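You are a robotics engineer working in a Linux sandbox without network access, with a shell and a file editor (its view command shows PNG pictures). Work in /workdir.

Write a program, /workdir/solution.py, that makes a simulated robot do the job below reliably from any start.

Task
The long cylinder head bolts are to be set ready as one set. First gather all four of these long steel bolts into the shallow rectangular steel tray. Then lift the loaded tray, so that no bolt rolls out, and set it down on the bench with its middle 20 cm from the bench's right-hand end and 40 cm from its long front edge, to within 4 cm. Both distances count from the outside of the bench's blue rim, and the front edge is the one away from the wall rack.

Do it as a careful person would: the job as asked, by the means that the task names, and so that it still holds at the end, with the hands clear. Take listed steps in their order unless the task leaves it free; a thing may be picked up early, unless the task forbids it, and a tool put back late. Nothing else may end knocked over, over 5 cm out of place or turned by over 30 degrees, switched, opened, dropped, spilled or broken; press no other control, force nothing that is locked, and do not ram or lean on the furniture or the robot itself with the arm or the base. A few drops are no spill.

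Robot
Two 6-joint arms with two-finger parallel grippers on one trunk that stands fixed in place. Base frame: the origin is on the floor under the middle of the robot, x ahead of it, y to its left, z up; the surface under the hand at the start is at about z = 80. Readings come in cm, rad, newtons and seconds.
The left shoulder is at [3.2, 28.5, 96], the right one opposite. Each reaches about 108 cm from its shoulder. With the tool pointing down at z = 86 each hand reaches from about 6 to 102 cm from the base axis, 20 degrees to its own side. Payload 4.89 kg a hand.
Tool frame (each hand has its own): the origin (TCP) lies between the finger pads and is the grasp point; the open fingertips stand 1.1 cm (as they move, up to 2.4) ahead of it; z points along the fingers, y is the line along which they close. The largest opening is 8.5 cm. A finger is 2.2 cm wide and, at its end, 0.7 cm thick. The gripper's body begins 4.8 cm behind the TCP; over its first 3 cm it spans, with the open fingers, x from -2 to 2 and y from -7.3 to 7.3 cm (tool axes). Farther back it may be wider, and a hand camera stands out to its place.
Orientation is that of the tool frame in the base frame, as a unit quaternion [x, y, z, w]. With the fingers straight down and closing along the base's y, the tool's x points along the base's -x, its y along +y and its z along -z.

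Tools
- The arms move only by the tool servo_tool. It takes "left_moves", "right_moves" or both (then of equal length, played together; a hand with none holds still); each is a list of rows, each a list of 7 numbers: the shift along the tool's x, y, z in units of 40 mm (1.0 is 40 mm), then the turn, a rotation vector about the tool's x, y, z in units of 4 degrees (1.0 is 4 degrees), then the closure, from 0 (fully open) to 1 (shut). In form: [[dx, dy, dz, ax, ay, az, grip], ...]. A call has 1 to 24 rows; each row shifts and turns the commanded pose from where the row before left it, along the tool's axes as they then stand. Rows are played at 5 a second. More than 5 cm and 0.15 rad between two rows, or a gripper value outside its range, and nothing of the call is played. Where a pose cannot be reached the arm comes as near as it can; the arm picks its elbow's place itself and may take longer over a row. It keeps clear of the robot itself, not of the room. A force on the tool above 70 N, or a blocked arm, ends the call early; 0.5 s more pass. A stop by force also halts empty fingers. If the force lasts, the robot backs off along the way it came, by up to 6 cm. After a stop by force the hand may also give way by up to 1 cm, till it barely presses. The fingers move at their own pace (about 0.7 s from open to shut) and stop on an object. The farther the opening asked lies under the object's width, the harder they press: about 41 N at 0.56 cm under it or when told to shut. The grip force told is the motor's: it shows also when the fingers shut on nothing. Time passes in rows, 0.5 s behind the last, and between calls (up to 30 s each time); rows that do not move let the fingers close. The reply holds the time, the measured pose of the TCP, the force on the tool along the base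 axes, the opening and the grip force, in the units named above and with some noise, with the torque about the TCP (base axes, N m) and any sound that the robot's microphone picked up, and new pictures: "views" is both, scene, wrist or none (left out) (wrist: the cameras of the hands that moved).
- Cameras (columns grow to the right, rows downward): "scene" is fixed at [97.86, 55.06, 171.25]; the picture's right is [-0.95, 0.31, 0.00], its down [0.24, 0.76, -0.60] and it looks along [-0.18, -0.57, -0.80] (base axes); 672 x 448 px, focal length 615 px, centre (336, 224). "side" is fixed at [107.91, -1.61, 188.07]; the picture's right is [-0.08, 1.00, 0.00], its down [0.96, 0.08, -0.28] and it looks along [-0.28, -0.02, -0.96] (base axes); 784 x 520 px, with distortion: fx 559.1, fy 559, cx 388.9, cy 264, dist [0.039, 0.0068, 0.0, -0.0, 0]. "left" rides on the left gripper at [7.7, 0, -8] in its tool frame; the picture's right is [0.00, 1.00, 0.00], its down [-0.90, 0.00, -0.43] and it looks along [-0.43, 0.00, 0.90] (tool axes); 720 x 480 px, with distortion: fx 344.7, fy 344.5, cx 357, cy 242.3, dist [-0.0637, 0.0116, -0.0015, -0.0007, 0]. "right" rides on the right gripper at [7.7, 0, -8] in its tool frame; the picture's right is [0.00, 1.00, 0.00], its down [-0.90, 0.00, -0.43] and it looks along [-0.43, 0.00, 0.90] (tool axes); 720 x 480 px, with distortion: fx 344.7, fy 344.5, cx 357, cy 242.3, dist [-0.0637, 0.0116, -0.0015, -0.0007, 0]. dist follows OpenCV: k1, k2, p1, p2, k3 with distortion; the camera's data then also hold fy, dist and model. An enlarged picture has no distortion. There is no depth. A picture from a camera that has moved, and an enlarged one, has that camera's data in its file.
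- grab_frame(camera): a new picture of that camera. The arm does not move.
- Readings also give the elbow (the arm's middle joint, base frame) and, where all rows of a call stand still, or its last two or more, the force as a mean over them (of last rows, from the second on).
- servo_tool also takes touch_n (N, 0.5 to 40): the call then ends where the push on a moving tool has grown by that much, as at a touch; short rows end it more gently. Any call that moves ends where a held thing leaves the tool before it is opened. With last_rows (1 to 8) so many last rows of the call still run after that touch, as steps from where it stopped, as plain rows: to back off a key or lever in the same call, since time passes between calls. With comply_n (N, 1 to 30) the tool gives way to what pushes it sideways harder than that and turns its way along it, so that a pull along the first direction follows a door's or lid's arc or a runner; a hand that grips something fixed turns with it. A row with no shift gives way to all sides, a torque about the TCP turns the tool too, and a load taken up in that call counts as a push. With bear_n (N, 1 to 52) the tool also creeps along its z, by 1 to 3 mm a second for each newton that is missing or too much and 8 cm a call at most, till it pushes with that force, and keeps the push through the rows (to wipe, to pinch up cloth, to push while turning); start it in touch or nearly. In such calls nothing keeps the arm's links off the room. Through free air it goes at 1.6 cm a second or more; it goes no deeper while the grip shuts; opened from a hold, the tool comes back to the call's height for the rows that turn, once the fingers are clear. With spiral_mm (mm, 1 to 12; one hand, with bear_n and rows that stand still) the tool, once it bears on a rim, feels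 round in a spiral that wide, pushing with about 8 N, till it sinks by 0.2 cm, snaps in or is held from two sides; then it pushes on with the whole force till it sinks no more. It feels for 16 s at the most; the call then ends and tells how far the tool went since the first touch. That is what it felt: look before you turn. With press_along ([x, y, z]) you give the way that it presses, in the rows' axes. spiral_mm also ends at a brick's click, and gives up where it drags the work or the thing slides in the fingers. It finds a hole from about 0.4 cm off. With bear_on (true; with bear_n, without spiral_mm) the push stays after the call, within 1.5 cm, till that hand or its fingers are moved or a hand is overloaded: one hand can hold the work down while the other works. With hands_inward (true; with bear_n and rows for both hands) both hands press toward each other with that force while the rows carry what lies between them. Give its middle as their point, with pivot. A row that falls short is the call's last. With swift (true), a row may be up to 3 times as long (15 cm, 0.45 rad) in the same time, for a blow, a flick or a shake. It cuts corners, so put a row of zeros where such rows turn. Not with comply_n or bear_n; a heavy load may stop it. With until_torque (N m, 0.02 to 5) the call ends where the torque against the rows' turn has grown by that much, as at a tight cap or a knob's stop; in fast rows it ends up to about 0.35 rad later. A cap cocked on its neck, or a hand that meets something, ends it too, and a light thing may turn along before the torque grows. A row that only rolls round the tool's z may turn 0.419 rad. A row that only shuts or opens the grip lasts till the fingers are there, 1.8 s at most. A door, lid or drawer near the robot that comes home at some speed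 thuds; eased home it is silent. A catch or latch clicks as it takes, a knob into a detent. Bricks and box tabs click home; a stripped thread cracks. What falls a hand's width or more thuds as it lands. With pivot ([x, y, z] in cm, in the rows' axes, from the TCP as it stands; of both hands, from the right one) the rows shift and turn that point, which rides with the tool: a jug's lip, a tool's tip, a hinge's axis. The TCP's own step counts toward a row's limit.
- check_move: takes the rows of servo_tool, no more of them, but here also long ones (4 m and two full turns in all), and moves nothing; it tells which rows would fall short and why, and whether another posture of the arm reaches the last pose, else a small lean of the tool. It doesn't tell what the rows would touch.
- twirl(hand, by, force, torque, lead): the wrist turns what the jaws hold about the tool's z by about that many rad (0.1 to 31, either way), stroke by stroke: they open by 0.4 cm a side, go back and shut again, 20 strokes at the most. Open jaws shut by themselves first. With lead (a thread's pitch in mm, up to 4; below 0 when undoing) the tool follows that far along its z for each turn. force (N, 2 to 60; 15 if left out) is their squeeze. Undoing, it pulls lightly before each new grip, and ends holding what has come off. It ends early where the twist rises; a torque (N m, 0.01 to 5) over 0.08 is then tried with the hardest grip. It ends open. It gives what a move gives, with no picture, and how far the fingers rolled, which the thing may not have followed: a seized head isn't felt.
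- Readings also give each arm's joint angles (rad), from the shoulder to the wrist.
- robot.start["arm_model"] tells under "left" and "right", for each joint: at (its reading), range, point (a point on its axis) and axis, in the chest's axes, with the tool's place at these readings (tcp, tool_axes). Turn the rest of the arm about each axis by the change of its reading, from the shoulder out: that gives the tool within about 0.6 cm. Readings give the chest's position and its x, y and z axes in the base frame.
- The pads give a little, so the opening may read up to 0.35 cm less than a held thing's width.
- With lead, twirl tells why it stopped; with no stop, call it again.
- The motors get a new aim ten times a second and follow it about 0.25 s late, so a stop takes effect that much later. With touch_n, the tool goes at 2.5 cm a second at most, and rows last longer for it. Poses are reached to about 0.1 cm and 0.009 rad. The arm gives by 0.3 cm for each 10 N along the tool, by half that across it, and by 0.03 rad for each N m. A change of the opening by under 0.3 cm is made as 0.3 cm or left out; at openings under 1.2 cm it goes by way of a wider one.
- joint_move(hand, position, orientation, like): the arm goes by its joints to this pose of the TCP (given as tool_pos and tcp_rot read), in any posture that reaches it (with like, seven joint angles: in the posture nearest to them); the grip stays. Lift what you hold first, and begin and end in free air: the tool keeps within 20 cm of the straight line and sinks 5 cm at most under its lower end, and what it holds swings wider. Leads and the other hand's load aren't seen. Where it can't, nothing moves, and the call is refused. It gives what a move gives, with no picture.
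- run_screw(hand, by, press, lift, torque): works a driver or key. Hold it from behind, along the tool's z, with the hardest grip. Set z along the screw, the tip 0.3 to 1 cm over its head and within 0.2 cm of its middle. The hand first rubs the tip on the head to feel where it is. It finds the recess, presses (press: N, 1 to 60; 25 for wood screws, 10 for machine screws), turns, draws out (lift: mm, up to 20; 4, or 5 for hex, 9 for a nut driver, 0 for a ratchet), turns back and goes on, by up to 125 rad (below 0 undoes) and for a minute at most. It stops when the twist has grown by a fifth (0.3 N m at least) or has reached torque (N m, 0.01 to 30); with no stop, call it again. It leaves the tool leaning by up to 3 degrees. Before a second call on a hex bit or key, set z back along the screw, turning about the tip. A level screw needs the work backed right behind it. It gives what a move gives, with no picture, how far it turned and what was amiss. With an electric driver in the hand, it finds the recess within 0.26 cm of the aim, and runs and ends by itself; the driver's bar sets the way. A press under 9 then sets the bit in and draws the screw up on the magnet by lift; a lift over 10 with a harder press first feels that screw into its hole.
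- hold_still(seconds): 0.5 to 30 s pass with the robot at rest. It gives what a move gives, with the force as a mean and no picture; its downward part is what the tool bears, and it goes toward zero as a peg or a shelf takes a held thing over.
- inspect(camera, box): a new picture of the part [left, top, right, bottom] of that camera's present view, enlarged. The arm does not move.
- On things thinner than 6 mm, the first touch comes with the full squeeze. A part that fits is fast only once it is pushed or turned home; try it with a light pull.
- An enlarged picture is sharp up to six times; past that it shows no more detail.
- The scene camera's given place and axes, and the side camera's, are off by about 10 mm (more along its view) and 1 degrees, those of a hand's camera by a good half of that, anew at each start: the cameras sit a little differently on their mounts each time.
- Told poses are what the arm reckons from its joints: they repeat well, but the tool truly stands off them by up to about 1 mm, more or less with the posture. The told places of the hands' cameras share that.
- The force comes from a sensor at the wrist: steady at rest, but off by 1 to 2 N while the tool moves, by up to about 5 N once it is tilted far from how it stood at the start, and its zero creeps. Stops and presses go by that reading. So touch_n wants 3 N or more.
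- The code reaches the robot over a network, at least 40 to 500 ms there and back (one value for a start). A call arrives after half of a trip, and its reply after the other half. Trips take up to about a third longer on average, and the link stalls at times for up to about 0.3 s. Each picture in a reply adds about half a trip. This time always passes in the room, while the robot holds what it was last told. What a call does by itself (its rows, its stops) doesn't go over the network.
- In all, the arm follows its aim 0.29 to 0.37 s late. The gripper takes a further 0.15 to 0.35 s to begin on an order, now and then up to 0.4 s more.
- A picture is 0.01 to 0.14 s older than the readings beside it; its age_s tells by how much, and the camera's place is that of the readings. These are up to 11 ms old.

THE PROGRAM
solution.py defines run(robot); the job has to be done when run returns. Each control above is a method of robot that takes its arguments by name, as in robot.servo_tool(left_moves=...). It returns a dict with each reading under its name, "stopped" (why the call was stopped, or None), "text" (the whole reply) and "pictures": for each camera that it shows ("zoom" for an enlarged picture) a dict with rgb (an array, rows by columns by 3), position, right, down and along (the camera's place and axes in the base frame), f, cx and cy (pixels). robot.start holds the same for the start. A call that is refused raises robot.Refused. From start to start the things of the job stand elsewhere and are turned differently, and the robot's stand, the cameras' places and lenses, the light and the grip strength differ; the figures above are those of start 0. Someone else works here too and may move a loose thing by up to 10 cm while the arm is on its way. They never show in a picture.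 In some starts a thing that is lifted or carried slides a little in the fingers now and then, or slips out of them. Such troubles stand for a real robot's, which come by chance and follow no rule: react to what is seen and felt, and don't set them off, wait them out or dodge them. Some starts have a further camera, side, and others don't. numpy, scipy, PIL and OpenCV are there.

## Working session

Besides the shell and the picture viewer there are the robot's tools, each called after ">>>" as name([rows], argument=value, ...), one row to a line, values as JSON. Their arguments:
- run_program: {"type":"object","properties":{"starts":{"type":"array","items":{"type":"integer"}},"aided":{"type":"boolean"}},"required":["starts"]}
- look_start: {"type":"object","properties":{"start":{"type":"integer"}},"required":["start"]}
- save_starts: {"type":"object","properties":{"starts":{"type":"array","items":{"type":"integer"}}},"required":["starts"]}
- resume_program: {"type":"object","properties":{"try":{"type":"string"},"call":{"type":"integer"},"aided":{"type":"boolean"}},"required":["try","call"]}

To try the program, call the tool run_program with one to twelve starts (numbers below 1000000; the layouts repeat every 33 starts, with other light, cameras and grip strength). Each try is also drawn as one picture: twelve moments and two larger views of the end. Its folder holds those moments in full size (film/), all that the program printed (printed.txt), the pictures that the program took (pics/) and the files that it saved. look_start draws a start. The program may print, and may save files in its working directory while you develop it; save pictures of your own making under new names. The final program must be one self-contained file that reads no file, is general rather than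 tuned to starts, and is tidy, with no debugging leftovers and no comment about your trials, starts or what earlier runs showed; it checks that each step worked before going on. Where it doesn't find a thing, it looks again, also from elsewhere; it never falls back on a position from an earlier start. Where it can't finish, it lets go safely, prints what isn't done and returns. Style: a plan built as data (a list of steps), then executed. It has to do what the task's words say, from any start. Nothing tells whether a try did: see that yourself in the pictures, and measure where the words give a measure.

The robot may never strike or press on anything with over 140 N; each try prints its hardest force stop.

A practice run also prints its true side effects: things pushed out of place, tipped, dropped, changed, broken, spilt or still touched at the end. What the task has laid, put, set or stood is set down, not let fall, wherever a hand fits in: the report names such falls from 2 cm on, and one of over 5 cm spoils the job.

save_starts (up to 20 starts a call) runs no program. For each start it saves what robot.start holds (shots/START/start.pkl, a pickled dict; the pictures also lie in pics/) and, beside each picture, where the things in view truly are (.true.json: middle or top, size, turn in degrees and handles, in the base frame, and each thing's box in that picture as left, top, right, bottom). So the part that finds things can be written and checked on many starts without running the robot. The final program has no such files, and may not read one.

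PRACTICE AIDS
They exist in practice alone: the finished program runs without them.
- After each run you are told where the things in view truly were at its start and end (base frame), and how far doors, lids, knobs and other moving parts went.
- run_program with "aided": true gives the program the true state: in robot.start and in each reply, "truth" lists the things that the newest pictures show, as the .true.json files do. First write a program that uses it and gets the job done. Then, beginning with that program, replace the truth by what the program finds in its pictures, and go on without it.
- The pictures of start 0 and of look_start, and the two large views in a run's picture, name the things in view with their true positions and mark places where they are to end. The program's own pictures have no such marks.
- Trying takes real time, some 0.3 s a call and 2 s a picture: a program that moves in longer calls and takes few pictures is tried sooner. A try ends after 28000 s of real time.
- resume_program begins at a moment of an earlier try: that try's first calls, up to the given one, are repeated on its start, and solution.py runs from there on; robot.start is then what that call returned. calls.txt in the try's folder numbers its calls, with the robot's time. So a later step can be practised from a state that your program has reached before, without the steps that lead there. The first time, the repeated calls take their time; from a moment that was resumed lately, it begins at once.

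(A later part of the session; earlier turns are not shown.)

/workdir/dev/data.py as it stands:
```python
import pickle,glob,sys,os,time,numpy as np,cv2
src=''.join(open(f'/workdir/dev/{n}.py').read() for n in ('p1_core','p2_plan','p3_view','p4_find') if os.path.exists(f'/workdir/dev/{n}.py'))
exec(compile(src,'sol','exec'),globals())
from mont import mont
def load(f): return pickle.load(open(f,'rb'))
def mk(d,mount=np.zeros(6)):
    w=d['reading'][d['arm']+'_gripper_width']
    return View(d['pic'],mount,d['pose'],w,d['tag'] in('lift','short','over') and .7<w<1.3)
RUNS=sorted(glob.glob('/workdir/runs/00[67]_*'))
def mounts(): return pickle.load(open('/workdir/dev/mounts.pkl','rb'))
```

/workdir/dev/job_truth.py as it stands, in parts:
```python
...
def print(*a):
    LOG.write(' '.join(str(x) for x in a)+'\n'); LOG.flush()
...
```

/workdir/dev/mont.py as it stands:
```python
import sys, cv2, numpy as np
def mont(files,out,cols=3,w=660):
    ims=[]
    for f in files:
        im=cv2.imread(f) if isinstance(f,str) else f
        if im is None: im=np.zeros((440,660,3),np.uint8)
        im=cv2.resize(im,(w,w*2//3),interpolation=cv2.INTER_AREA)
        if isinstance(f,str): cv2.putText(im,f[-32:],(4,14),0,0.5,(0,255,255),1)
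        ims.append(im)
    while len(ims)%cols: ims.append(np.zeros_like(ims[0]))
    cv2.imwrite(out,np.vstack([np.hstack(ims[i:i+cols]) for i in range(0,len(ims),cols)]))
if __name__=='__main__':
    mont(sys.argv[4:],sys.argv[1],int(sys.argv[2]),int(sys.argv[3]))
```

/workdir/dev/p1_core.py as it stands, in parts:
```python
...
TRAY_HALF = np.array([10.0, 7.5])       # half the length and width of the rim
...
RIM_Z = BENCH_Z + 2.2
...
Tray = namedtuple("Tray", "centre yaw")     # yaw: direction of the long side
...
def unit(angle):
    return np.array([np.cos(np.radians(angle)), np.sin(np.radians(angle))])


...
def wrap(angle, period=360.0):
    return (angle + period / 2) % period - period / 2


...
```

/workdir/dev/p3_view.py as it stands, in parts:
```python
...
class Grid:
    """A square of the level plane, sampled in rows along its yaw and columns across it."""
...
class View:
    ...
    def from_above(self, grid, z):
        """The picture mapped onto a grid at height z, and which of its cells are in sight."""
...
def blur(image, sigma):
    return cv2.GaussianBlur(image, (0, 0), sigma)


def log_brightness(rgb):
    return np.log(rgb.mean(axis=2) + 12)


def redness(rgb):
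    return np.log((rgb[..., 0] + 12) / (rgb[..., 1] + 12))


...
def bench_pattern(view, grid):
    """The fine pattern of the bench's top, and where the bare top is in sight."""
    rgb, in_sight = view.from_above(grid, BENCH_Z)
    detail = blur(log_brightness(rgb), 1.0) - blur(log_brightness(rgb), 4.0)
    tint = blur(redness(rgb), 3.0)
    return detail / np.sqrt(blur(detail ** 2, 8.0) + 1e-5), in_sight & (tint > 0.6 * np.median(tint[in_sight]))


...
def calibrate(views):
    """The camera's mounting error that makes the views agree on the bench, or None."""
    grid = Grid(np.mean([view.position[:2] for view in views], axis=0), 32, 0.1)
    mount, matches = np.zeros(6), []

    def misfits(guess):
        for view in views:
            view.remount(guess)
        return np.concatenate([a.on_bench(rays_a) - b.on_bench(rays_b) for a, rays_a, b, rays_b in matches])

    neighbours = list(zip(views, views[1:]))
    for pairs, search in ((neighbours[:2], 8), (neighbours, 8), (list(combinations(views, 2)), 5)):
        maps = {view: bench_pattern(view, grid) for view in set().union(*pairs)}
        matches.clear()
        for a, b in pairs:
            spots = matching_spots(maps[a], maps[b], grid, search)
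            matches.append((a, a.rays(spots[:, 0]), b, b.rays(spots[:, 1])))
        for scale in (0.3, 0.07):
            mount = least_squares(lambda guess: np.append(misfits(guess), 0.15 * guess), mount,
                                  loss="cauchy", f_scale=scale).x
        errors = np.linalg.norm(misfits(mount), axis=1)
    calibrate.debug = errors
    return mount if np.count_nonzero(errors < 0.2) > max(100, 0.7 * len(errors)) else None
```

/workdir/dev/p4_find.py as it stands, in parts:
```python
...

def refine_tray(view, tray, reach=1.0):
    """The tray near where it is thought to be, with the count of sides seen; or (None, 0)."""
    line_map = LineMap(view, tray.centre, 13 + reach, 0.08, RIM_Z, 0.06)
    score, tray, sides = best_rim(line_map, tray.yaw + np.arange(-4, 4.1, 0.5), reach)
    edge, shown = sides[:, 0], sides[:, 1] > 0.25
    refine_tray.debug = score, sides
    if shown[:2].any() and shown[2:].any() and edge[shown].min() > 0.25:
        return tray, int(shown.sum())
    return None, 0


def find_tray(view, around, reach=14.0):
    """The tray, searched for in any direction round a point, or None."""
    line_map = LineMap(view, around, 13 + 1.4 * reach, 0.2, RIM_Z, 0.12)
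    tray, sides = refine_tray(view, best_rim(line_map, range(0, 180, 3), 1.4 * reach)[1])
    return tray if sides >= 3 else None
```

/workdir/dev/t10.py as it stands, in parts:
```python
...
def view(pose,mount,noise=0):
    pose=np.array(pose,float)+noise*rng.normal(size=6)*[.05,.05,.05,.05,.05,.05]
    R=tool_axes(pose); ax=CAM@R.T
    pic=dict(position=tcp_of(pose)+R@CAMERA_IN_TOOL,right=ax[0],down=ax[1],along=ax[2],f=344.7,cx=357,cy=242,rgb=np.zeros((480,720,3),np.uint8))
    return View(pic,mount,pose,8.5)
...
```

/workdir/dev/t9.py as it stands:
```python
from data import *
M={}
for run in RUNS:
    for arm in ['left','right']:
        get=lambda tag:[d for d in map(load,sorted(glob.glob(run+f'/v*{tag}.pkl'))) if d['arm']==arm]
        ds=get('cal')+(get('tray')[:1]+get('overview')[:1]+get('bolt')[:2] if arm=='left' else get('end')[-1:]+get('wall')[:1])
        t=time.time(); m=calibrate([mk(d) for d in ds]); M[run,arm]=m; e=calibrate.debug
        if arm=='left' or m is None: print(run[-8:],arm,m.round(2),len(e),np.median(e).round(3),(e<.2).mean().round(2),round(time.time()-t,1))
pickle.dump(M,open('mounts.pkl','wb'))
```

```bash
cd /workdir/dev; python3 - <<'E'
p=open('p3_view.py').read()
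a=p.index("    neighbours = list(zip(views"); b=p.index("        for a, b in pairs:\n            spots")
p=p[:a]+'''    rounds = [([pair], 8) for pair in zip(views, views[1:])] + [(list(combinations(views, 2)), 5)]
    for pairs, search in rounds:
        maps = {view: bench_pattern(view, grid) for view in set().union(*pairs)}
'''+p[b:]
open('p3_view.py','w').write(p)

p=open('p4_find.py').read()
a=p.index("def refine_tray")
b=p.index("def find_tray")
p=p[:a]+'''def rim_profile(rgb, in_sight, cell):
    """For one side's strip (rows along it), how much each column looks like the rim's top."""
    def along(image):
        return cv2.blur(image, (1, int(2.0 / cell)))

    bright, tint = along(log_brightness(rgb)), along(redness(rgb))
    ridge = blur(bright, 0.05 / cell) - blur(bright, 0.13 / cell)
    step = np.gradient(blur(tint, 0.1 / cell), cell, axis=1)
    edge = np.abs(np.gradient(blur(bright, 0.06 / cell), cell, axis=1))
    evidence = W[0] * np.tanh(ridge / W[1]) + W[2] * np.tanh(step / W[3]) + W[4] * np.tanh(edge / W[5])
    seen = cv2.erode(in_sight.astype(np.float32), np.ones((9, 9)))
    return (evidence * seen).sum(axis=0) / (seen.sum(axis=0) + 2.0 / cell)

W=[1,.08,1,.25,.5,1.5]
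def fit_rim(view, tray, reach=1.3, cell=0.05):
    """The tray's place, fitted to the bright line of its rim."""
    best = (-np.inf, None)
    margin = int((reach + 0.4) / cell)
    for yaw in tray.yaw + np.arange(-3, 3.1, 0.75):
        grid = Grid(tray.centre, TRAY_HALF[0] + reach + 0.5, cell, yaw)
        rgb, in_sight = view.from_above(grid, RIM_Z)
        score, shift = 0.0, []
        for axis in (0, 1):
            rim, extent = (grid.middle + int(round(h / cell)) for h in (TRAY_HALF[axis] - 0.05, TRAY_HALF[1 - axis] - 1.2))
            strip = np.s_[grid.size - extent:extent, rim - margin:rim + margin + 1]
            maps = [np.swapaxes(image, 0, 1 - axis) for image in (rgb, in_sight)]
            profile = sum(rim_profile(*(np.ascontiguousarray(m[:, ::way][strip]) for m in maps), cell)[::way] for way in (1, -1))[8:-8]
            score += profile.max()
            shift.append((profile.argmax() - len(profile) // 2) * cell)
        if score > best[0]:
            best = score, Tray(tray.centre + shift[0] * unit(yaw) + shift[1] * unit(yaw + 90), yaw)
    return best[1]


'''+p[a:]
open('p4_find.py','w').write(p)
p=open('t9.py').read()
p=p.replace("M[run,arm]=m;","M[run,arm]=m if m is not None else calibrate([mk(d) for d in ds[:3]]);").replace("if arm=='left' or m is None: print(run[-8:],arm,m.round(2),","if m is None or (calibrate.debug<.2).mean()<.9: print(run[-8:],arm,m,")
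open('t9.py','w').write(p)
E
python3 t9.py; cat > t11.py <<'E'
from data import *
import collections, data
M=mounts(); rng=np.random.default_rng(0); D=[]
for run in RUNS:
    for f in sorted(glob.glob(run+'/v*.pkl')):
        d=load(f)
        if d['tag'] not in('tray','loaded','short','wall','end','overview') or d['tray']['centre'][2]>81.2: continue
        if rng.random()<.55: continue
        D.append((f,d,mk(d,M[run,d['arm']]),rng.uniform(-.8,.8,3)))
for W in eval(sys.argv[1]):
    data.W[:]=W; S=collections.defaultdict(list); bad=[]
    for f,d,v,n in D:
        c=np.array(d['tray']['centre'][:2]); yaw=d['tray']['yaw']; t=time.time()
        tr=fit_rim(v,Tray(c+n[:2]*.9,yaw+2*n[2])); e=np.hypot(*(tr.centre-c))
        S[d['tag']].append((e,abs(wrap(tr.yaw-yaw,180))))
        if e>.45: bad.append((f[23:-4],round(float(e),2)))
    print(W,round(time.time()-t,2),{k:(np.mean(v,0).round(2).tolist(),np.max(v,0).round(1).tolist()) for k,v in S.items()},'\n   ',bad)
E
python3 t11.py "[[1,.08,1,.25,.5,1.5],[1,.08,0,.25,0,1.5],[1,.08,1,.25,0,1.5],[1,.15,.6,.25,.5,3]]"
```

```text
6_start7 left [-0.4550665   0.14491786  0.60680021  0.68211895  0.67579868 -0.37601733] 2998 0.058 0.89 2.7
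[1, 0.08, 1, 0.25, 0.5, 1.5] 0.22 {'overview': ([0.16, 0.41], [0.3, 0.8]), 'tray': ([0.13, 0.5], [0.2, 0.7]), 'short': ([0.12, 0.41], [0.5, 0.9]), 'loaded': ([0.12, 0.32], [0.2, 0.8]), 'wall': ([0.13, 0.39], [0.3, 0.8]), 'end': ([0.13, 0.32], [0.2, 0.5])} 
    [('7/v15_short', 0.55)]
[1, 0.08, 0, 0.25, 0, 1.5] 0.26 {'overview': ([0.15, 0.45], [0.3, 0.8]), 'tray': ([0.13, 0.37], [0.2, 0.7]), 'short': ([0.11, 0.43], [0.3, 1.1]), 'loaded': ([0.12, 0.32], [0.2, 0.8]), 'wall': ([0.19, 0.49], [0.5, 1.0]), 'end': ([0.13, 0.32], [0.2, 0.5])} 
    [('14/v29_wall', 0.53), ('5/v47_wall', 0.47), ('9/v30_wall', 0.48)]
[1, 0.08, 1, 0.25, 0, 1.5] 0.25 {'overview': ([0.16, 0.41], [0.3, 0.8]), 'tray': ([0.12, 0.5], [0.2, 0.7]), 'short': ([0.13, 0.4], [0.5, 0.9]), 'loaded': ([0.12, 0.32], [0.2, 0.8]), 'wall': ([0.15, 0.46], [0.5, 1.0]), 'end': ([0.13, 0.32], [0.2, 0.5])} 
    [('7/v15_short', 0.5), ('9/v30_wall', 0.48)]
[1, 0.15, 0.6, 0.25, 0.5, 3] 0.24 {'overview': ([0.16, 0.41], [0.3, 0.8]), 'tray': ([0.13, 0.5], [0.2, 0.7]), 'short': ([0.12, 0.4], [0.5, 0.9]), 'loaded': ([0.13, 0.31], [0.2, 0.8]), 'wall': ([0.12, 0.45], [0.2, 0.8]), 'end': ([0.13, 0.32], [0.2, 0.5])} 
    [('7/v15_short', 0.55)]
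```

```bash
cd /workdir; ls; ls dev; cat dev/p1_core.py; cat dev/p2_plan.py
```

```text
dev
pics
runs
shots
solution.py
start0
data.py
exp_common.py
job_truth.py
lib0.py
m1.png
m2.png
mont.py
mounts.pkl
p1_core.py
p2_plan.py
p3_view.py
p4_find.py
summ.py
t1.py
t10.py
t11.py
t2.py
t3.py
t4.py
t5.py
t6.py
t7.py
t8.py
t9.py
"""Gather the four cylinder head bolts into the steel tray and carry it to its place.

The hand cameras find the bench's corner, the tray and the bolts. One hand at a time
lays the bolts side by side along the tray; then both hands take the tray by two
opposite walls and carry it level. Lengths are in cm and angles in degrees.
"""
from collections import namedtuple
from itertools import combinations, product

import cv2
import numpy as np
from scipy.optimize import least_squares
from scipy.spatial.transform import Rotation

# The job and its things
BENCH_Z = 80.0
FROM_END, FROM_FRONT = 20.0, 40.0
BOLT_COUNT = 4
BOLT_LENGTH = 13.1
BOLT_AXIS = 0.7                         # height of a lying bolt's axis over its support
TRAY_HALF = np.array([10.0, 7.5])       # half the length and width of the rim
WALL_INSET = 0.25                       # from the rim's outside to the middle of the wall
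RIM_Z = BENCH_Z + 2.2
FLOOR_Z = BENCH_Z + 0.3

# The hands
SIDE = {"left": 1, "right": -1}
FULL_OPENING = 8.5
PINCH = 1.85                            # the pinch point lies this far ahead of the TCP
TIP = 0.52                              # and the shut fingertips this far ahead of that
FINGER_HALF_WIDTH, FINGER_THICKNESS = 1.1, 0.7
CAMERA_IN_TOOL = np.array([7.7, 0.0, -8.0])
BOLT_LIFT = 3.3                         # a carried bolt's head just clears the rim
HOVER_Z = BENCH_Z + 8.0
TRAY_LIFT = 4.0

Tray = namedtuple("Tray", "centre yaw")     # yaw: direction of the long side
Bolt = namedtuple("Bolt", "centre yaw")     # yaw: direction from the tip to the head


class Setback(Exception):
    """A step did not work out; it may be tried again after another look."""


# ---------------------------------------------------------------- geometry
# A pose is [x, y, z, yaw, pitch, roll] of the pinch point. At zero angles the fingers
# point down and the camera trails behind them. Yaw is the heading, pitch leans the
# fingertips toward the heading and roll leans them about it.

FINGERS_DOWN = np.diag([-1.0, 1.0, -1.0])


def unit(angle):
    return np.array([np.cos(np.radians(angle)), np.sin(np.radians(angle))])


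def bearing(vector):
    return np.degrees(np.arctan2(vector[1], vector[0]))


def wrap(angle, period=360.0):
    return (angle + period / 2) % period - period / 2


def distance(a, b):
    return float(np.linalg.norm(np.subtract(a, b)))


def tool_axes(pose):
    yaw, pitch, roll = pose[3:]
    return Rotation.from_euler("ZXY", [yaw, roll, -pitch], degrees=True).as_matrix() @ FINGERS_DOWN


def tcp_of(pose):
    return pose[:3] - PINCH * tool_axes(pose)[:, 2]


def at_height(pose, z):
    return np.array([pose[0], pose[1], z, *pose[3:]])


def raised(pose, rise):
    return at_height(pose, pose[2] + rise)


def pose_over(point, floor, angles, opening):
    """The pose over a point at which the fingers' lowest corner just clears the floor."""
    pose = np.array([*point, 0.0, *angles])
    dip = np.abs(tool_axes(pose)[2]) @ [FINGER_HALF_WIDTH, opening / 2 + FINGER_THICKNESS, TIP]
    return at_height(pose, floor + 0.2 + dip)


def bolt_points(bolt):
    return bolt.centre + np.outer(np.linspace(-0.5, 0.5, 27) * BOLT_LENGTH, unit(bolt.yaw))


def in_tray_axes(tray, points):
    return (points - tray.centre) @ np.array([unit(tray.yaw), unit(tray.yaw + 90)]).T


def outside_rim(tray, points):
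    """How far each point lies outside the tray's rim (negative inside)."""
    over = np.abs(in_tray_axes(tray, points)) - TRAY_HALF
    return np.linalg.norm(np.maximum(over, 0), axis=-1) + np.minimum(over.max(axis=-1), 0)


def gap_to_bolts(points, bolts):
    """The least distance from the points to the axis of any of the bolts."""
    gaps = [np.linalg.norm(points[:, None] - bolt_points(b), axis=-1).min() for b in bolts]
    return min(gaps, default=np.inf)


# ---------------------------------------------------------------- arms

class Arm:
    """One arm's reach and its commanded state."""

    def __init__(self, start, name):
        self.name = name
        model, chest = start["arm_model"][name], np.array(start["chest position"])
        points, axes = np.array(model["point"]) + chest, np.array(model["axis"])

        def in_plane(vector):
            return np.linalg.norm(vector - (vector @ axes[1]) * axes[1])

        wrist = points[6] + axes[6] * ((points[5] - points[6]) @ axes[6])
        self.base = points[0]
        self.span = in_plane(points[3] - points[1]) + in_plane(points[4] - points[3])
        self.wrist_link = in_plane(wrist - points[4])
        self.wrist_offset = (wrist - self.base) @ axes[1]
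        self.hand_length = distance(model["tcp"] + chest, wrist) + PINCH
        self.pose = self.measured(start, 0.0)
        self.opening = FULL_OPENING

    def measured(self, reply, near_yaw):
        axes = Rotation.from_quat(reply[self.name + "_tcp_rot"]).as_matrix()
        yaw, roll, pitch = Rotation.from_matrix(axes @ FINGERS_DOWN).as_euler("ZXY", degrees=True)
        pinch = reply[self.name + "_tool_pos"] + PINCH * axes[:, 2]
        return np.array([*pinch, near_yaw + wrap(yaw - near_yaw), -pitch, roll])

    def posture(self, pose):
        """The reach that the arm has to spare at a pose, and its last joint's angle."""
        x_axis, _, z_axis = tool_axes(pose).T
        wrist = pose[:3] - self.hand_length * z_axis - self.base
        swing = bearing(wrist) - np.degrees(np.arcsin(self.wrist_offset / np.hypot(*wrist[:2])))
        normal = np.array([*unit(swing + 90), 0.0])
        link = np.cross(z_axis, normal)
        link /= np.linalg.norm(link)
        stretch = wrist - self.wrist_link * link - self.wrist_offset * normal
        twist = bearing([-x_axis @ link, np.cross(link, x_axis) @ z_axis])
        return self.span - np.linalg.norm(stretch), pose[3] + wrap(twist - pose[3])

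    def reaches(self, *poses):
        return all(spare > 1.0 and abs(twist) < 170 for spare, twist in map(self.posture, poses))

    def drawn_in(self, pose):
        """The pose, moved level toward the shoulder if it is out of reach."""
        inward = -unit(bearing(pose[:3] - self.base))
        shortfall = max(0.0, 0.6 - self.posture(pose)[0])
        return pose + np.array([*(1.15 * shortfall * inward), 0, 0, 0, 0])

    def rows(self, poses):
        """The servo rows that lead from the commanded pose through the poses."""
        closure = float(np.clip(1 - self.opening / FULL_OPENING, 0, 1))
        rows, last = [], self.pose
        for pose in poses:
            back = tool_axes(last).T
            shift = back @ (tcp_of(pose) - tcp_of(last))
            turn = Rotation.from_matrix(back @ tool_axes(pose)).as_rotvec(degrees=True)
            rows.append([*(shift / 4).tolist(), *(turn / 4).tolist(), closure])
            last = pose
        return rows


class Body:
    """Moves the arms through the robot's servo tool."""

    MOST_ROWS = 24

    def __init__(self, robot):
        self.robot = robot
        self.reply = robot.start
        self.arms = {name: Arm(robot.start, name) for name in SIDE}

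    def width(self, arm):
        return self.reply[arm.name + "_gripper_width"]

    def move(self, targets, step=4.0, turn=7.0, eased=False, loaded=False, still=1, **options):
        """Move the arms together in straight lines; returns why they stopped, or None."""
        count = 1
        for arm, target in targets.items():
            change = target - arm.pose
            needed = max(np.linalg.norm(change[:3]) / step, np.linalg.norm(change[3:]) / turn)
            count = max(count, int(np.ceil(needed * (1.5 if eased else 1.0))))
        shares = np.arange(1, count + 1) / count
        if eased:
            shares = shares ** 2 * (3 - 2 * shares)
        shares = [*shares, *[1.0] * still]
        paths = {arm: [arm.drawn_in(arm.pose + share * (target - arm.pose)) for share in shares]
                 for arm, target in targets.items()}
        for first in range(0, len(shares), self.MOST_ROWS):
            parts = {arm: path[first:first + self.MOST_ROWS] for arm, path in paths.items()}
            moves = {arm.name + "_moves": arm.rows(part) for arm, part in parts.items()}
            self.reply = self.robot.servo_tool(views="none", **moves, **options)
            for arm, part in parts.items():
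                self.follow(arm, part, loaded)
            if self.reply["stopped"]:
                return self.reply["stopped"]
        return None

    def follow(self, arm, path, loaded):
        """Keep the idea of the commanded pose in step with the readings."""
        nearest = min(path, key=lambda p: distance(p, arm.measured(self.reply, p[3])))
        measured = arm.measured(self.reply, nearest[3])
        if self.reply["stopped"] or distance(measured[:3], path[-1][:3]) > 1.0:
            arm.pose = measured
        else:
            arm.pose = path[-1] + (0.0 if loaded else 0.3) * (measured - path[-1])

    def go(self, targets, **options):
        """A move that has to arrive."""
        stopped = self.move(targets, **options)
        if stopped:
            raise Setback(stopped)
        for arm, target in targets.items():
            if distance(arm.pose[:3], arm.drawn_in(target)[:3]) > 1.0:
                raise Setback(f"the {arm.name} arm fell short")

    def set_opening(self, arms, opening):
        for arm in arms:
            arm.opening = opening
        self.move({arm: arm.pose for arm in arms}, loaded=True, still=3)


# ---------------------------------------------------------------- choosing poses

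PITCHES = sorted(range(-45, 36, 5), key=abs)        # further forward, the camera would touch
MOST_ROLL = 35
RELEASE_OPENING = 1.8
WALL_OPENING = 2.2
LANE_LIMIT = 4.2


def headings(yaw):
    """The tool headings that lie along a line of this direction."""
    return [wrap(yaw, 180) + half_turn for half_turn in (0, -180, 180)]


def park_pose(arm):
    y = 30.0 if arm.name == "left" else -45.0
    return np.array([52.0, y, BENCH_Z + 24, 0.0, 0.0, 0.0])


def viewing_pose(arm, point, reach, yaw):
    """The least leaning pose that shows a point mid-picture, clear of the fingers."""
    outward = bearing(point - arm.base[:2]) - yaw
    for lean in range(0, 55, 5):
        forward, sideways = lean * unit(outward)
        pose = np.array([0, 0, 0, yaw, forward - 10, sideways])
        axes = tool_axes(pose)
        camera = [*point, BENCH_Z] - reach * axes @ [-np.sin(0.175), 0, np.cos(0.175)]
        pose[:3] = camera + axes @ ([0, 0, PINCH] - CAMERA_IN_TOOL)
        if arm.reaches(pose):
            break
    return arm.drawn_in(pose)


def lane_point(arm, tray, offset):
    """The middle of a lane along the tray; positive offsets lie away from the arm."""
    across = unit(tray.yaw + 90)
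    return tray.centre + offset * np.sign(across @ (tray.centre - arm.base[:2])) * across


def laying_poses(arm, tray, middle, pitch, ahead):
    """The poses that lay a bolt, whose middle is this far ahead of the fingers, in a lane."""
    for yaw in headings(tray.yaw):
        away = np.sign(unit(yaw + 90) @ (middle - arm.base[:2]))
        for roll in range(0, MOST_ROLL + 1, 5):
            pose = pose_over(middle - ahead * unit(yaw), FLOOR_Z, (yaw, pitch, away * roll), RELEASE_OPENING)
            if arm.reaches(pose, raised(pose, BOLT_LIFT)):
                yield pose
                break


def awkwardness(pick, laying):
    return abs(pick[4]) + 1.5 * abs(laying[5]) + abs(laying[3] - pick[3]) / 4 + abs(pick[3]) / 10


def plan_laying(pick, tray, middle):
    """The easiest pose that lays the bolt of this pick in a lane, or None."""
    poses = laying_poses(pick.arm, tray, middle, pick.pose[4], pick.ahead)
    return min(poses, key=lambda pose: awkwardness(pick.pose, pose), default=None)


def free_lane(arm, tray, loaded):
    """The middle of the next lane, far ones first, with room for the bolts to come."""
    def reachable(offset):
        middle = lane_point(arm, tray, offset)
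        return any(True for pitch in (0, 20, -20) for _ in laying_poses(arm, tray, middle, pitch, 0))

    offsets = np.arange(LANE_LIMIT, -LANE_LIMIT - 0.01, -0.2)
    offsets = offsets[next((i for i, o in enumerate(offsets) if reachable(o)), len(offsets)):]
    gaps = [gap_to_bolts(bolt_points(Bolt(lane_point(arm, tray, o), tray.yaw)), loaded) for o in offsets]
    for spacing in np.arange(2.6, 1.5, -0.2):
        lanes = []
        for offset, gap in zip(offsets, gaps):
            if gap > spacing - 0.01 and (not lanes or lanes[-1] - offset > spacing - 0.01):
                lanes.append(offset)
        if len(lanes) >= max(1, BOLT_COUNT - len(loaded)):
            return lane_point(arm, tray, lanes[0])
    return lane_point(arm, tray, offsets[np.argmax(gaps)]) if len(offsets) else None


Pick = namedtuple("Pick", "arm pose opening ahead")


def finger_room(point, yaw, opening, tray, bolts):
    """The room left by open fingers at a point, to the tray's rim and to bolts."""
    reach = opening / 2 + FINGER_THICKNESS
    spots = np.array([point + a * unit(yaw) + b * unit(yaw + 90)
                      for a in (-FINGER_HALF_WIDTH, 0, FINGER_HALF_WIDTH)
                      for b in np.linspace(-reach, reach, 9)])
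    to_rim = np.abs(outside_rim(tray, spots) + WALL_INSET).min() - 0.3 if tray else np.inf
    return min(to_rim, gap_to_bolts(spots, bolts) - 0.7)


def plan_pick(arms, bolt, tray, others, loaded):
    """The most upright grasp of a bolt from which the same hand can lay it in the tray."""
    grips = [(bolt.centre + along * unit(bolt.yaw), opening)
             for along in (0.4, -0.6, 1.4, -1.6, 2.4, -2.6, 3.4, -3.6) for opening in (4.6, 3.2, 2.2)]
    point, opening = max(grips, key=lambda g: min(0.4, finger_room(g[0], bolt.yaw, g[1], tray, others)))
    floor = FLOOR_Z if outside_rim(tray, point) < 0 else BENCH_Z
    options = []
    for arm in arms:
        lane = free_lane(arm, tray, loaded)
        for yaw in headings(bolt.yaw) if lane is not None else []:
            ahead = (bolt.centre - point) @ unit(yaw)
            for pitch in (0, 10, -10, 20, -20, 25, -30, -45):
                pick = Pick(arm, pose_over(point, floor, (yaw, pitch, 0), opening), opening, ahead)
                if not arm.reaches(pick.pose, at_height(pick.pose, HOVER_Z)):
                    continue
                laying = plan_laying(pick, tray, lane)
                if laying is not None:
                    options.append((awkwardness(pick.pose, laying) + 20 * (arm.name == "right"), pick))
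    return min(options, key=lambda option: option[0])[1] if options else None


def carried(pose, tray, goal, turn):
    """Where a hand that holds the tray ends when the tray is turned and taken to the goal."""
    arm_to_hand = pose[:2] - tray.centre
    spot = goal + np.linalg.norm(arm_to_hand) * unit(bearing(arm_to_hand) + turn)
    return np.array([*spot, pose[2], pose[3] + turn, pose[4], pose[5]])


def wall_hold(arm, point, wall_yaw, tray, goal, turn):
    """The most upright hold on a wall that the arm can keep all the way to the goal."""
    for pitch in PITCHES:
        for yaw in headings(wall_yaw):
            pose = pose_over(point, FLOOR_Z, (yaw, pitch, 0), WALL_OPENING)
            end = carried(pose, tray, goal, turn)
            if arm.reaches(pose, end, raised(pose, TRAY_LIFT), raised(end, TRAY_LIFT)):
                return pose
    return None


def plan_carries(arms, tray, loaded, goal):
    """Ways to carry the tray by two opposite walls, best first, as (holds, turn)."""
    options = []
    for quarter, half in zip((0, 90), TRAY_HALF - WALL_INSET):
        leftward = (tray.yaw + quarter) % 180
        if abs(leftward - 90) > 60:
            continue
        for stagger in (0, -2.5, 2.5):
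            to_left_hold = half * unit(leftward) + stagger * unit(leftward - 90)
            points = {arm: tray.centre + SIDE[arm.name] * to_left_hold for arm in arms}
            room = min(finger_room(p, leftward - 90, WALL_OPENING, None, loaded) for p in points.values())
            for turn in (0, -15, 15, -30, 30):
                holds = {arm: wall_hold(arm, p, leftward - 90, tray, goal, turn) for arm, p in points.items()}
                if all(hold is not None for hold in holds.values()):
                    cost = (sum(abs(hold[4]) for hold in holds.values()) + 1.5 * abs(turn)
                            + 4 * abs(stagger) + quarter / 3 + 100 * max(0, 0.3 - room))
                    options.append((cost, holds, turn))
    return [option[1:] for option in sorted(options, key=lambda option: option[0])]
```

```bash
cd /workdir; cat dev/p3_view.py; cat dev/p4_find.py
```

```text
# ---------------------------------------------------------------- cameras

class Grid:
    """A square of the level plane, sampled in rows along its yaw and columns across it."""

    def __init__(self, centre, half, cell, yaw=0.0):
        self.centre, self.cell, self.yaw = np.asarray(centre, float), cell, yaw
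        self.middle = int(round(half / cell))
        self.size = 2 * self.middle + 1

    def point(self, row, column):
        along, across = ((np.asarray(i, float) - self.middle) * self.cell for i in (row, column))
        return self.centre + along[..., None] * unit(self.yaw) + across[..., None] * unit(self.yaw + 90)

    def points(self):
        return self.point(*np.indices((self.size, self.size)))


class View:
    """A hand camera's picture with its place, corrected by the camera's mounting error."""

    def __init__(self, picture, mount, pose, opening, holding=False):
        self.picture = picture
        self.remount(mount)
        self.clear = np.zeros(picture["rgb"].shape[:2], np.uint8)
        self.clear[3:-3, 3:-3] = 255
        for shape in hand_shapes(opening, holding):
            outline = self.pixels(tcp_of(pose) + np.array(shape) @ tool_axes(pose).T, distorted=False)
            cv2.fillConvexPoly(self.clear, cv2.convexHull(outline.astype(np.int32)), 0)

    def remount(self, mount):
        told = np.array([self.picture[axis] for axis in ("right", "down", "along")])
        self.position = self.picture["position"] + mount[:3] @ told
        self.axes = Rotation.from_rotvec(mount[3:], degrees=True).as_matrix() @ told

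    def rays(self, points):
        return (points - self.position) @ self.axes.T

    def on_bench(self, rays):
        directions = rays @ self.axes
        return self.position[:2] + directions[:, :2] * (BENCH_Z - self.position[2]) / directions[:, 2:]

    def pixels(self, points, distorted=True):
        rays = self.rays(points)
        depth = np.maximum(rays[..., 2], 0.01)
        x, y = rays[..., 0] / depth, rays[..., 1] / depth
        if distorted:
            x, y = np.clip(x, -1.5, 1.5), np.clip(y, -1.5, 1.5)
            k1, k2, p1, p2, k3 = self.picture.get("dist", np.zeros(5))
            r2 = x * x + y * y
            scale = 1 + r2 * (k1 + r2 * (k2 + r2 * k3))
            x, y = (x * scale + 2 * p1 * x * y + p2 * (r2 + 2 * x * x),
                    y * scale + 2 * p2 * x * y + p1 * (r2 + 2 * y * y))
        focal = self.picture["f"]
        return np.stack([self.picture["cx"] + focal * x,
                         self.picture["cy"] + self.picture.get("fy", focal) * y], axis=-1)

    def from_above(self, grid, z):
        """The picture mapped onto a grid at height z, and which of its cells are in sight."""
        points = np.dstack([grid.points(), np.full((grid.size, grid.size), z)])
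        where = self.pixels(points).astype(np.float32)
        pixels_per_cell = self.picture["f"] * grid.cell / (self.position[2] - z)
        rgb = blur(self.picture["rgb"].astype(np.float32), max(0.3, 0.35 * pixels_per_cell))
        return (cv2.remap(rgb, where, None, cv2.INTER_LINEAR, borderMode=cv2.BORDER_REPLICATE),
                cv2.remap(self.clear, where, None, cv2.INTER_NEAREST) > 0)


def hand_shapes(opening, holding):
    """Corner points, in tool axes, of the parts that hide the bench from the hand's camera."""
    inner, tip = opening / 2 - 0.2, 2.6 - 1.3 * (opening / FULL_OPENING) ** 2
    fingers = [[(x, side * y, z) for x in (-1.3, 1.3) for y in (inner, inner + 1.7) for z in (tip, -3)]
               for side in (-1, 1)]
    links = [[(x, side * y, z) for x in (-2, 2)
              for y, z in ((inner, tip - 4), (inner + 3, tip - 4), (inner - 1, -5.5), (8, -5.5))]
             for side in (-1, 1)]
    bolt = [[(x, y, z) for x in (-9, 9) for y in (-0.9, 0.9) for z in (1.3, 2.4)]]
    return fingers + links + (bolt if holding else [])


def blur(image, sigma):
    return cv2.GaussianBlur(image, (0, 0), sigma)


def log_brightness(rgb):
    return np.log(rgb.mean(axis=2) + 12)


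def redness(rgb):
    return np.log((rgb[..., 0] + 12) / (rgb[..., 1] + 12))


def peak_offset(before, peak, after):
    """Where between its neighbours a sampled peak really lies."""
    return float(np.clip(0.5 * (before - after) / min(before - 2 * peak + after, -1e-9), -0.5, 0.5))


def bench_pattern(view, grid):
    """The fine pattern of the bench's top, and where the bare top is in sight."""
    rgb, in_sight = view.from_above(grid, BENCH_Z)
    detail = blur(log_brightness(rgb), 1.0) - blur(log_brightness(rgb), 4.0)
    tint = blur(redness(rgb), 3.0)
    return detail / np.sqrt(blur(detail ** 2, 8.0) + 1e-5), in_sight & (tint > 0.6 * np.median(tint[in_sight]))


def matching_spots(first, second, grid, search):
    """Pairs of places at which two maps show the same patch of the bench's pattern."""
    seen = first[1] & second[1]
    half, wide, pairs = 22, 22 + search, []
    for row, column in product(range(wide, grid.size - wide, 24), repeat=2):
        around = np.s_[row - wide:row + wide + 1, column - wide:column + wide + 1]
        if seen[around].mean() < 0.95:
            continue
        patch = first[0][row - half:row + half + 1, column - half:column + half + 1]
        likeness = cv2.matchTemplate(second[0][around], patch, cv2.TM_CCOEFF_NORMED)
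        i, j = np.unravel_index(likeness.argmax(), likeness.shape)
        if likeness[i, j] > 0.5 and 0 < i < 2 * search and 0 < j < 2 * search:
            moved = (row + i - search + peak_offset(*likeness[i - 1:i + 2, j]),
                     column + j - search + peak_offset(*likeness[i, j - 1:j + 2]))
            pairs.append([[*grid.point(row, column), BENCH_Z], [*grid.point(*moved), BENCH_Z]])
    return np.reshape(pairs, (-1, 2, 3))


def calibrate(views):
    """The camera's mounting error that makes the views agree on the bench, or None."""
    grid = Grid(np.mean([view.position[:2] for view in views], axis=0), 32, 0.1)
    mount, matches = np.zeros(6), []

    def misfits(guess):
        for view in views:
            view.remount(guess)
        return np.concatenate([a.on_bench(rays_a) - b.on_bench(rays_b) for a, rays_a, b, rays_b in matches])

    rounds = [([pair], 8) for pair in zip(views, views[1:])] + [(list(combinations(views, 2)), 5)]
    for pairs, search in rounds:
        maps = {view: bench_pattern(view, grid) for view in set().union(*pairs)}
        for a, b in pairs:
            spots = matching_spots(maps[a], maps[b], grid, search)
            matches.append((a, a.rays(spots[:, 0]), b, b.rays(spots[:, 1])))
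        for scale in (0.3, 0.07):
            mount = least_squares(lambda guess: np.append(misfits(guess), 0.15 * guess), mount,
                                  loss="cauchy", f_scale=scale).x
        errors = np.linalg.norm(misfits(mount), axis=1)
    calibrate.debug = errors
    return mount if np.count_nonzero(errors < 0.2) > max(100, 0.7 * len(errors)) else None


# ---------------------------------------------------------------- finding things

class LineMap:
    """How strongly straight edges of each direction show in a view, seen from above."""

    def __init__(self, view, centre, half, cell, z, sharpness):
        self.grid = Grid(centre, half, cell)
        rgb, in_sight = view.from_above(self.grid, z)
        self.in_sight = cv2.erode(in_sight.astype(np.float32), np.ones((3, 3)))
        redness = np.log((rgb[..., 0] + 12) / (rgb[..., 1] + 12))
        xx = yy = xy = 0.0
        for channel in (log_brightness(rgb), 2 * redness):
            gx, gy = np.gradient(blur(channel, sharpness / cell) - blur(channel, 0.5 / cell), cell)
            xx, yy, xy = xx + gx * gx, yy + gy * gy, xy + gx * gy
        strength = xx + yy + 0.35 ** 2
        self.doubled = np.dstack([(xx - yy) / strength, 2 * xy / strength]).astype(np.float32)

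    def turned(self, yaw):
        """A grid along the yaw, with the evidence for lines along it (negative: across it)."""
        grid = Grid(self.grid.centre, self.grid.middle * self.grid.cell, self.grid.cell, yaw)
        turn = cv2.getRotationMatrix2D((grid.middle, grid.middle), -yaw, 1.0)
        lines = self.doubled @ -unit(2 * yaw).astype(np.float32) * self.in_sight
        return grid, *(cv2.warpAffine(image, turn, lines.shape) for image in (lines, self.in_sight))


def strip_mean(image, cell, length, width, along=0.0, across=0.0):
    """For each cell, the image's mean over a strip that lies at this offset from the cell."""
    size = [2 * int(extent / cell / 2) + 1 for extent in (width, length)]
    shift = np.array([[1, 0, -across / cell], [0, 1, -along / cell]])
    return cv2.warpAffine(cv2.blur(image, size, borderType=cv2.BORDER_CONSTANT), shift, image.shape)


def best_rim(line_map, yaws, reach):
    """The best-fitting rim: its score, the tray, and each side's (evidence, part in sight)."""
    best, cell = (-np.inf, None, None), line_map.grid.cell
    length, width = 2 * TRAY_HALF - 2.5
    for yaw in yaws:
        grid, lines, in_sight = line_map.turned(yaw)
        score, sides = 0.0, []
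        for sign, size, outward in ((1, (length, 0), (0, 1)), (1, (length, 0), (0, -1)),
                                    (-1, (0, width), (1, 0)), (-1, (0, width), (-1, 0))):
            rim, beyond = ((TRAY_HALF + offset) * outward for offset in (-0.15, 0.35))
            seen = strip_mean(in_sight, cell, *size, *rim)
            edge, outside = (sign * strip_mean(lines, cell, *size, *at) / (seen + 0.05) for at in (rim, beyond))
            score = score + (edge - 0.4 * np.maximum(outside, 0) - 0.2) * np.minimum(1, 2.5 * seen)
            sides.append((edge, seen))
        near = slice(grid.middle - int(reach / cell), grid.middle + int(reach / cell) + 1)
        window = score[near, near]
        spot = tuple(np.add(np.unravel_index(window.argmax(), window.shape), near.start))
        if score[spot] > best[0]:
            best = score[spot], Tray(grid.point(*spot), yaw), np.array([[e[spot], s[spot]] for e, s in sides])
    return best


def rim_profile(rgb, in_sight, cell):
    """For one side's strip (rows along it), how much each column looks like the rim's top."""
    def along(image):
        return cv2.blur(image, (1, int(2.0 / cell)))

    bright, tint = along(log_brightness(rgb)), along(redness(rgb))
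    ridge = blur(bright, 0.05 / cell) - blur(bright, 0.13 / cell)
    step = np.gradient(blur(tint, 0.1 / cell), cell, axis=1)
    edge = np.abs(np.gradient(blur(bright, 0.06 / cell), cell, axis=1))
    evidence = W[0] * np.tanh(ridge / W[1]) + W[2] * np.tanh(step / W[3]) + W[4] * np.tanh(edge / W[5])
    seen = cv2.erode(in_sight.astype(np.float32), np.ones((9, 9)))
    return (evidence * seen).sum(axis=0) / (seen.sum(axis=0) + 2.0 / cell)

W=[1,.08,1,.25,.5,1.5]
def fit_rim(view, tray, reach=1.3, cell=0.05):
    """The tray's place, fitted to the bright line of its rim."""
    best = (-np.inf, None)
    margin = int((reach + 0.4) / cell)
    for yaw in tray.yaw + np.arange(-3, 3.1, 0.75):
        grid = Grid(tray.centre, TRAY_HALF[0] + reach + 0.5, cell, yaw)
        rgb, in_sight = view.from_above(grid, RIM_Z)
        score, shift = 0.0, []
        for axis in (0, 1):
            rim, extent = (grid.middle + int(round(h / cell)) for h in (TRAY_HALF[axis] - 0.05, TRAY_HALF[1 - axis] - 1.2))
            strip = np.s_[grid.size - extent:extent, rim - margin:rim + margin + 1]
            maps = [np.swapaxes(image, 0, 1 - axis) for image in (rgb, in_sight)]
            profile = sum(rim_profile(*(np.ascontiguousarray(m[:, ::way][strip]) for m in maps), cell)[::way] for way in (1, -1))[8:-8]
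            score += profile.max()
            shift.append((profile.argmax() - len(profile) // 2) * cell)
        if score > best[0]:
            best = score, Tray(tray.centre + shift[0] * unit(yaw) + shift[1] * unit(yaw + 90), yaw)
    return best[1]


def refine_tray(view, tray, reach=1.0):
    """The tray near where it is thought to be, with the count of sides seen; or (None, 0)."""
    line_map = LineMap(view, tray.centre, 13 + reach, 0.08, RIM_Z, 0.06)
    score, tray, sides = best_rim(line_map, tray.yaw + np.arange(-4, 4.1, 0.5), reach)
    edge, shown = sides[:, 0], sides[:, 1] > 0.25
    refine_tray.debug = score, sides
    if shown[:2].any() and shown[2:].any() and edge[shown].min() > 0.25:
        return tray, int(shown.sum())
    return None, 0


def find_tray(view, around, reach=14.0):
    """The tray, searched for in any direction round a point, or None."""
    line_map = LineMap(view, around, 13 + 1.4 * reach, 0.2, RIM_Z, 0.12)
    tray, sides = refine_tray(view, best_rim(line_map, range(0, 180, 3), 1.4 * reach)[1])
    return tray if sides >= 3 else None
```

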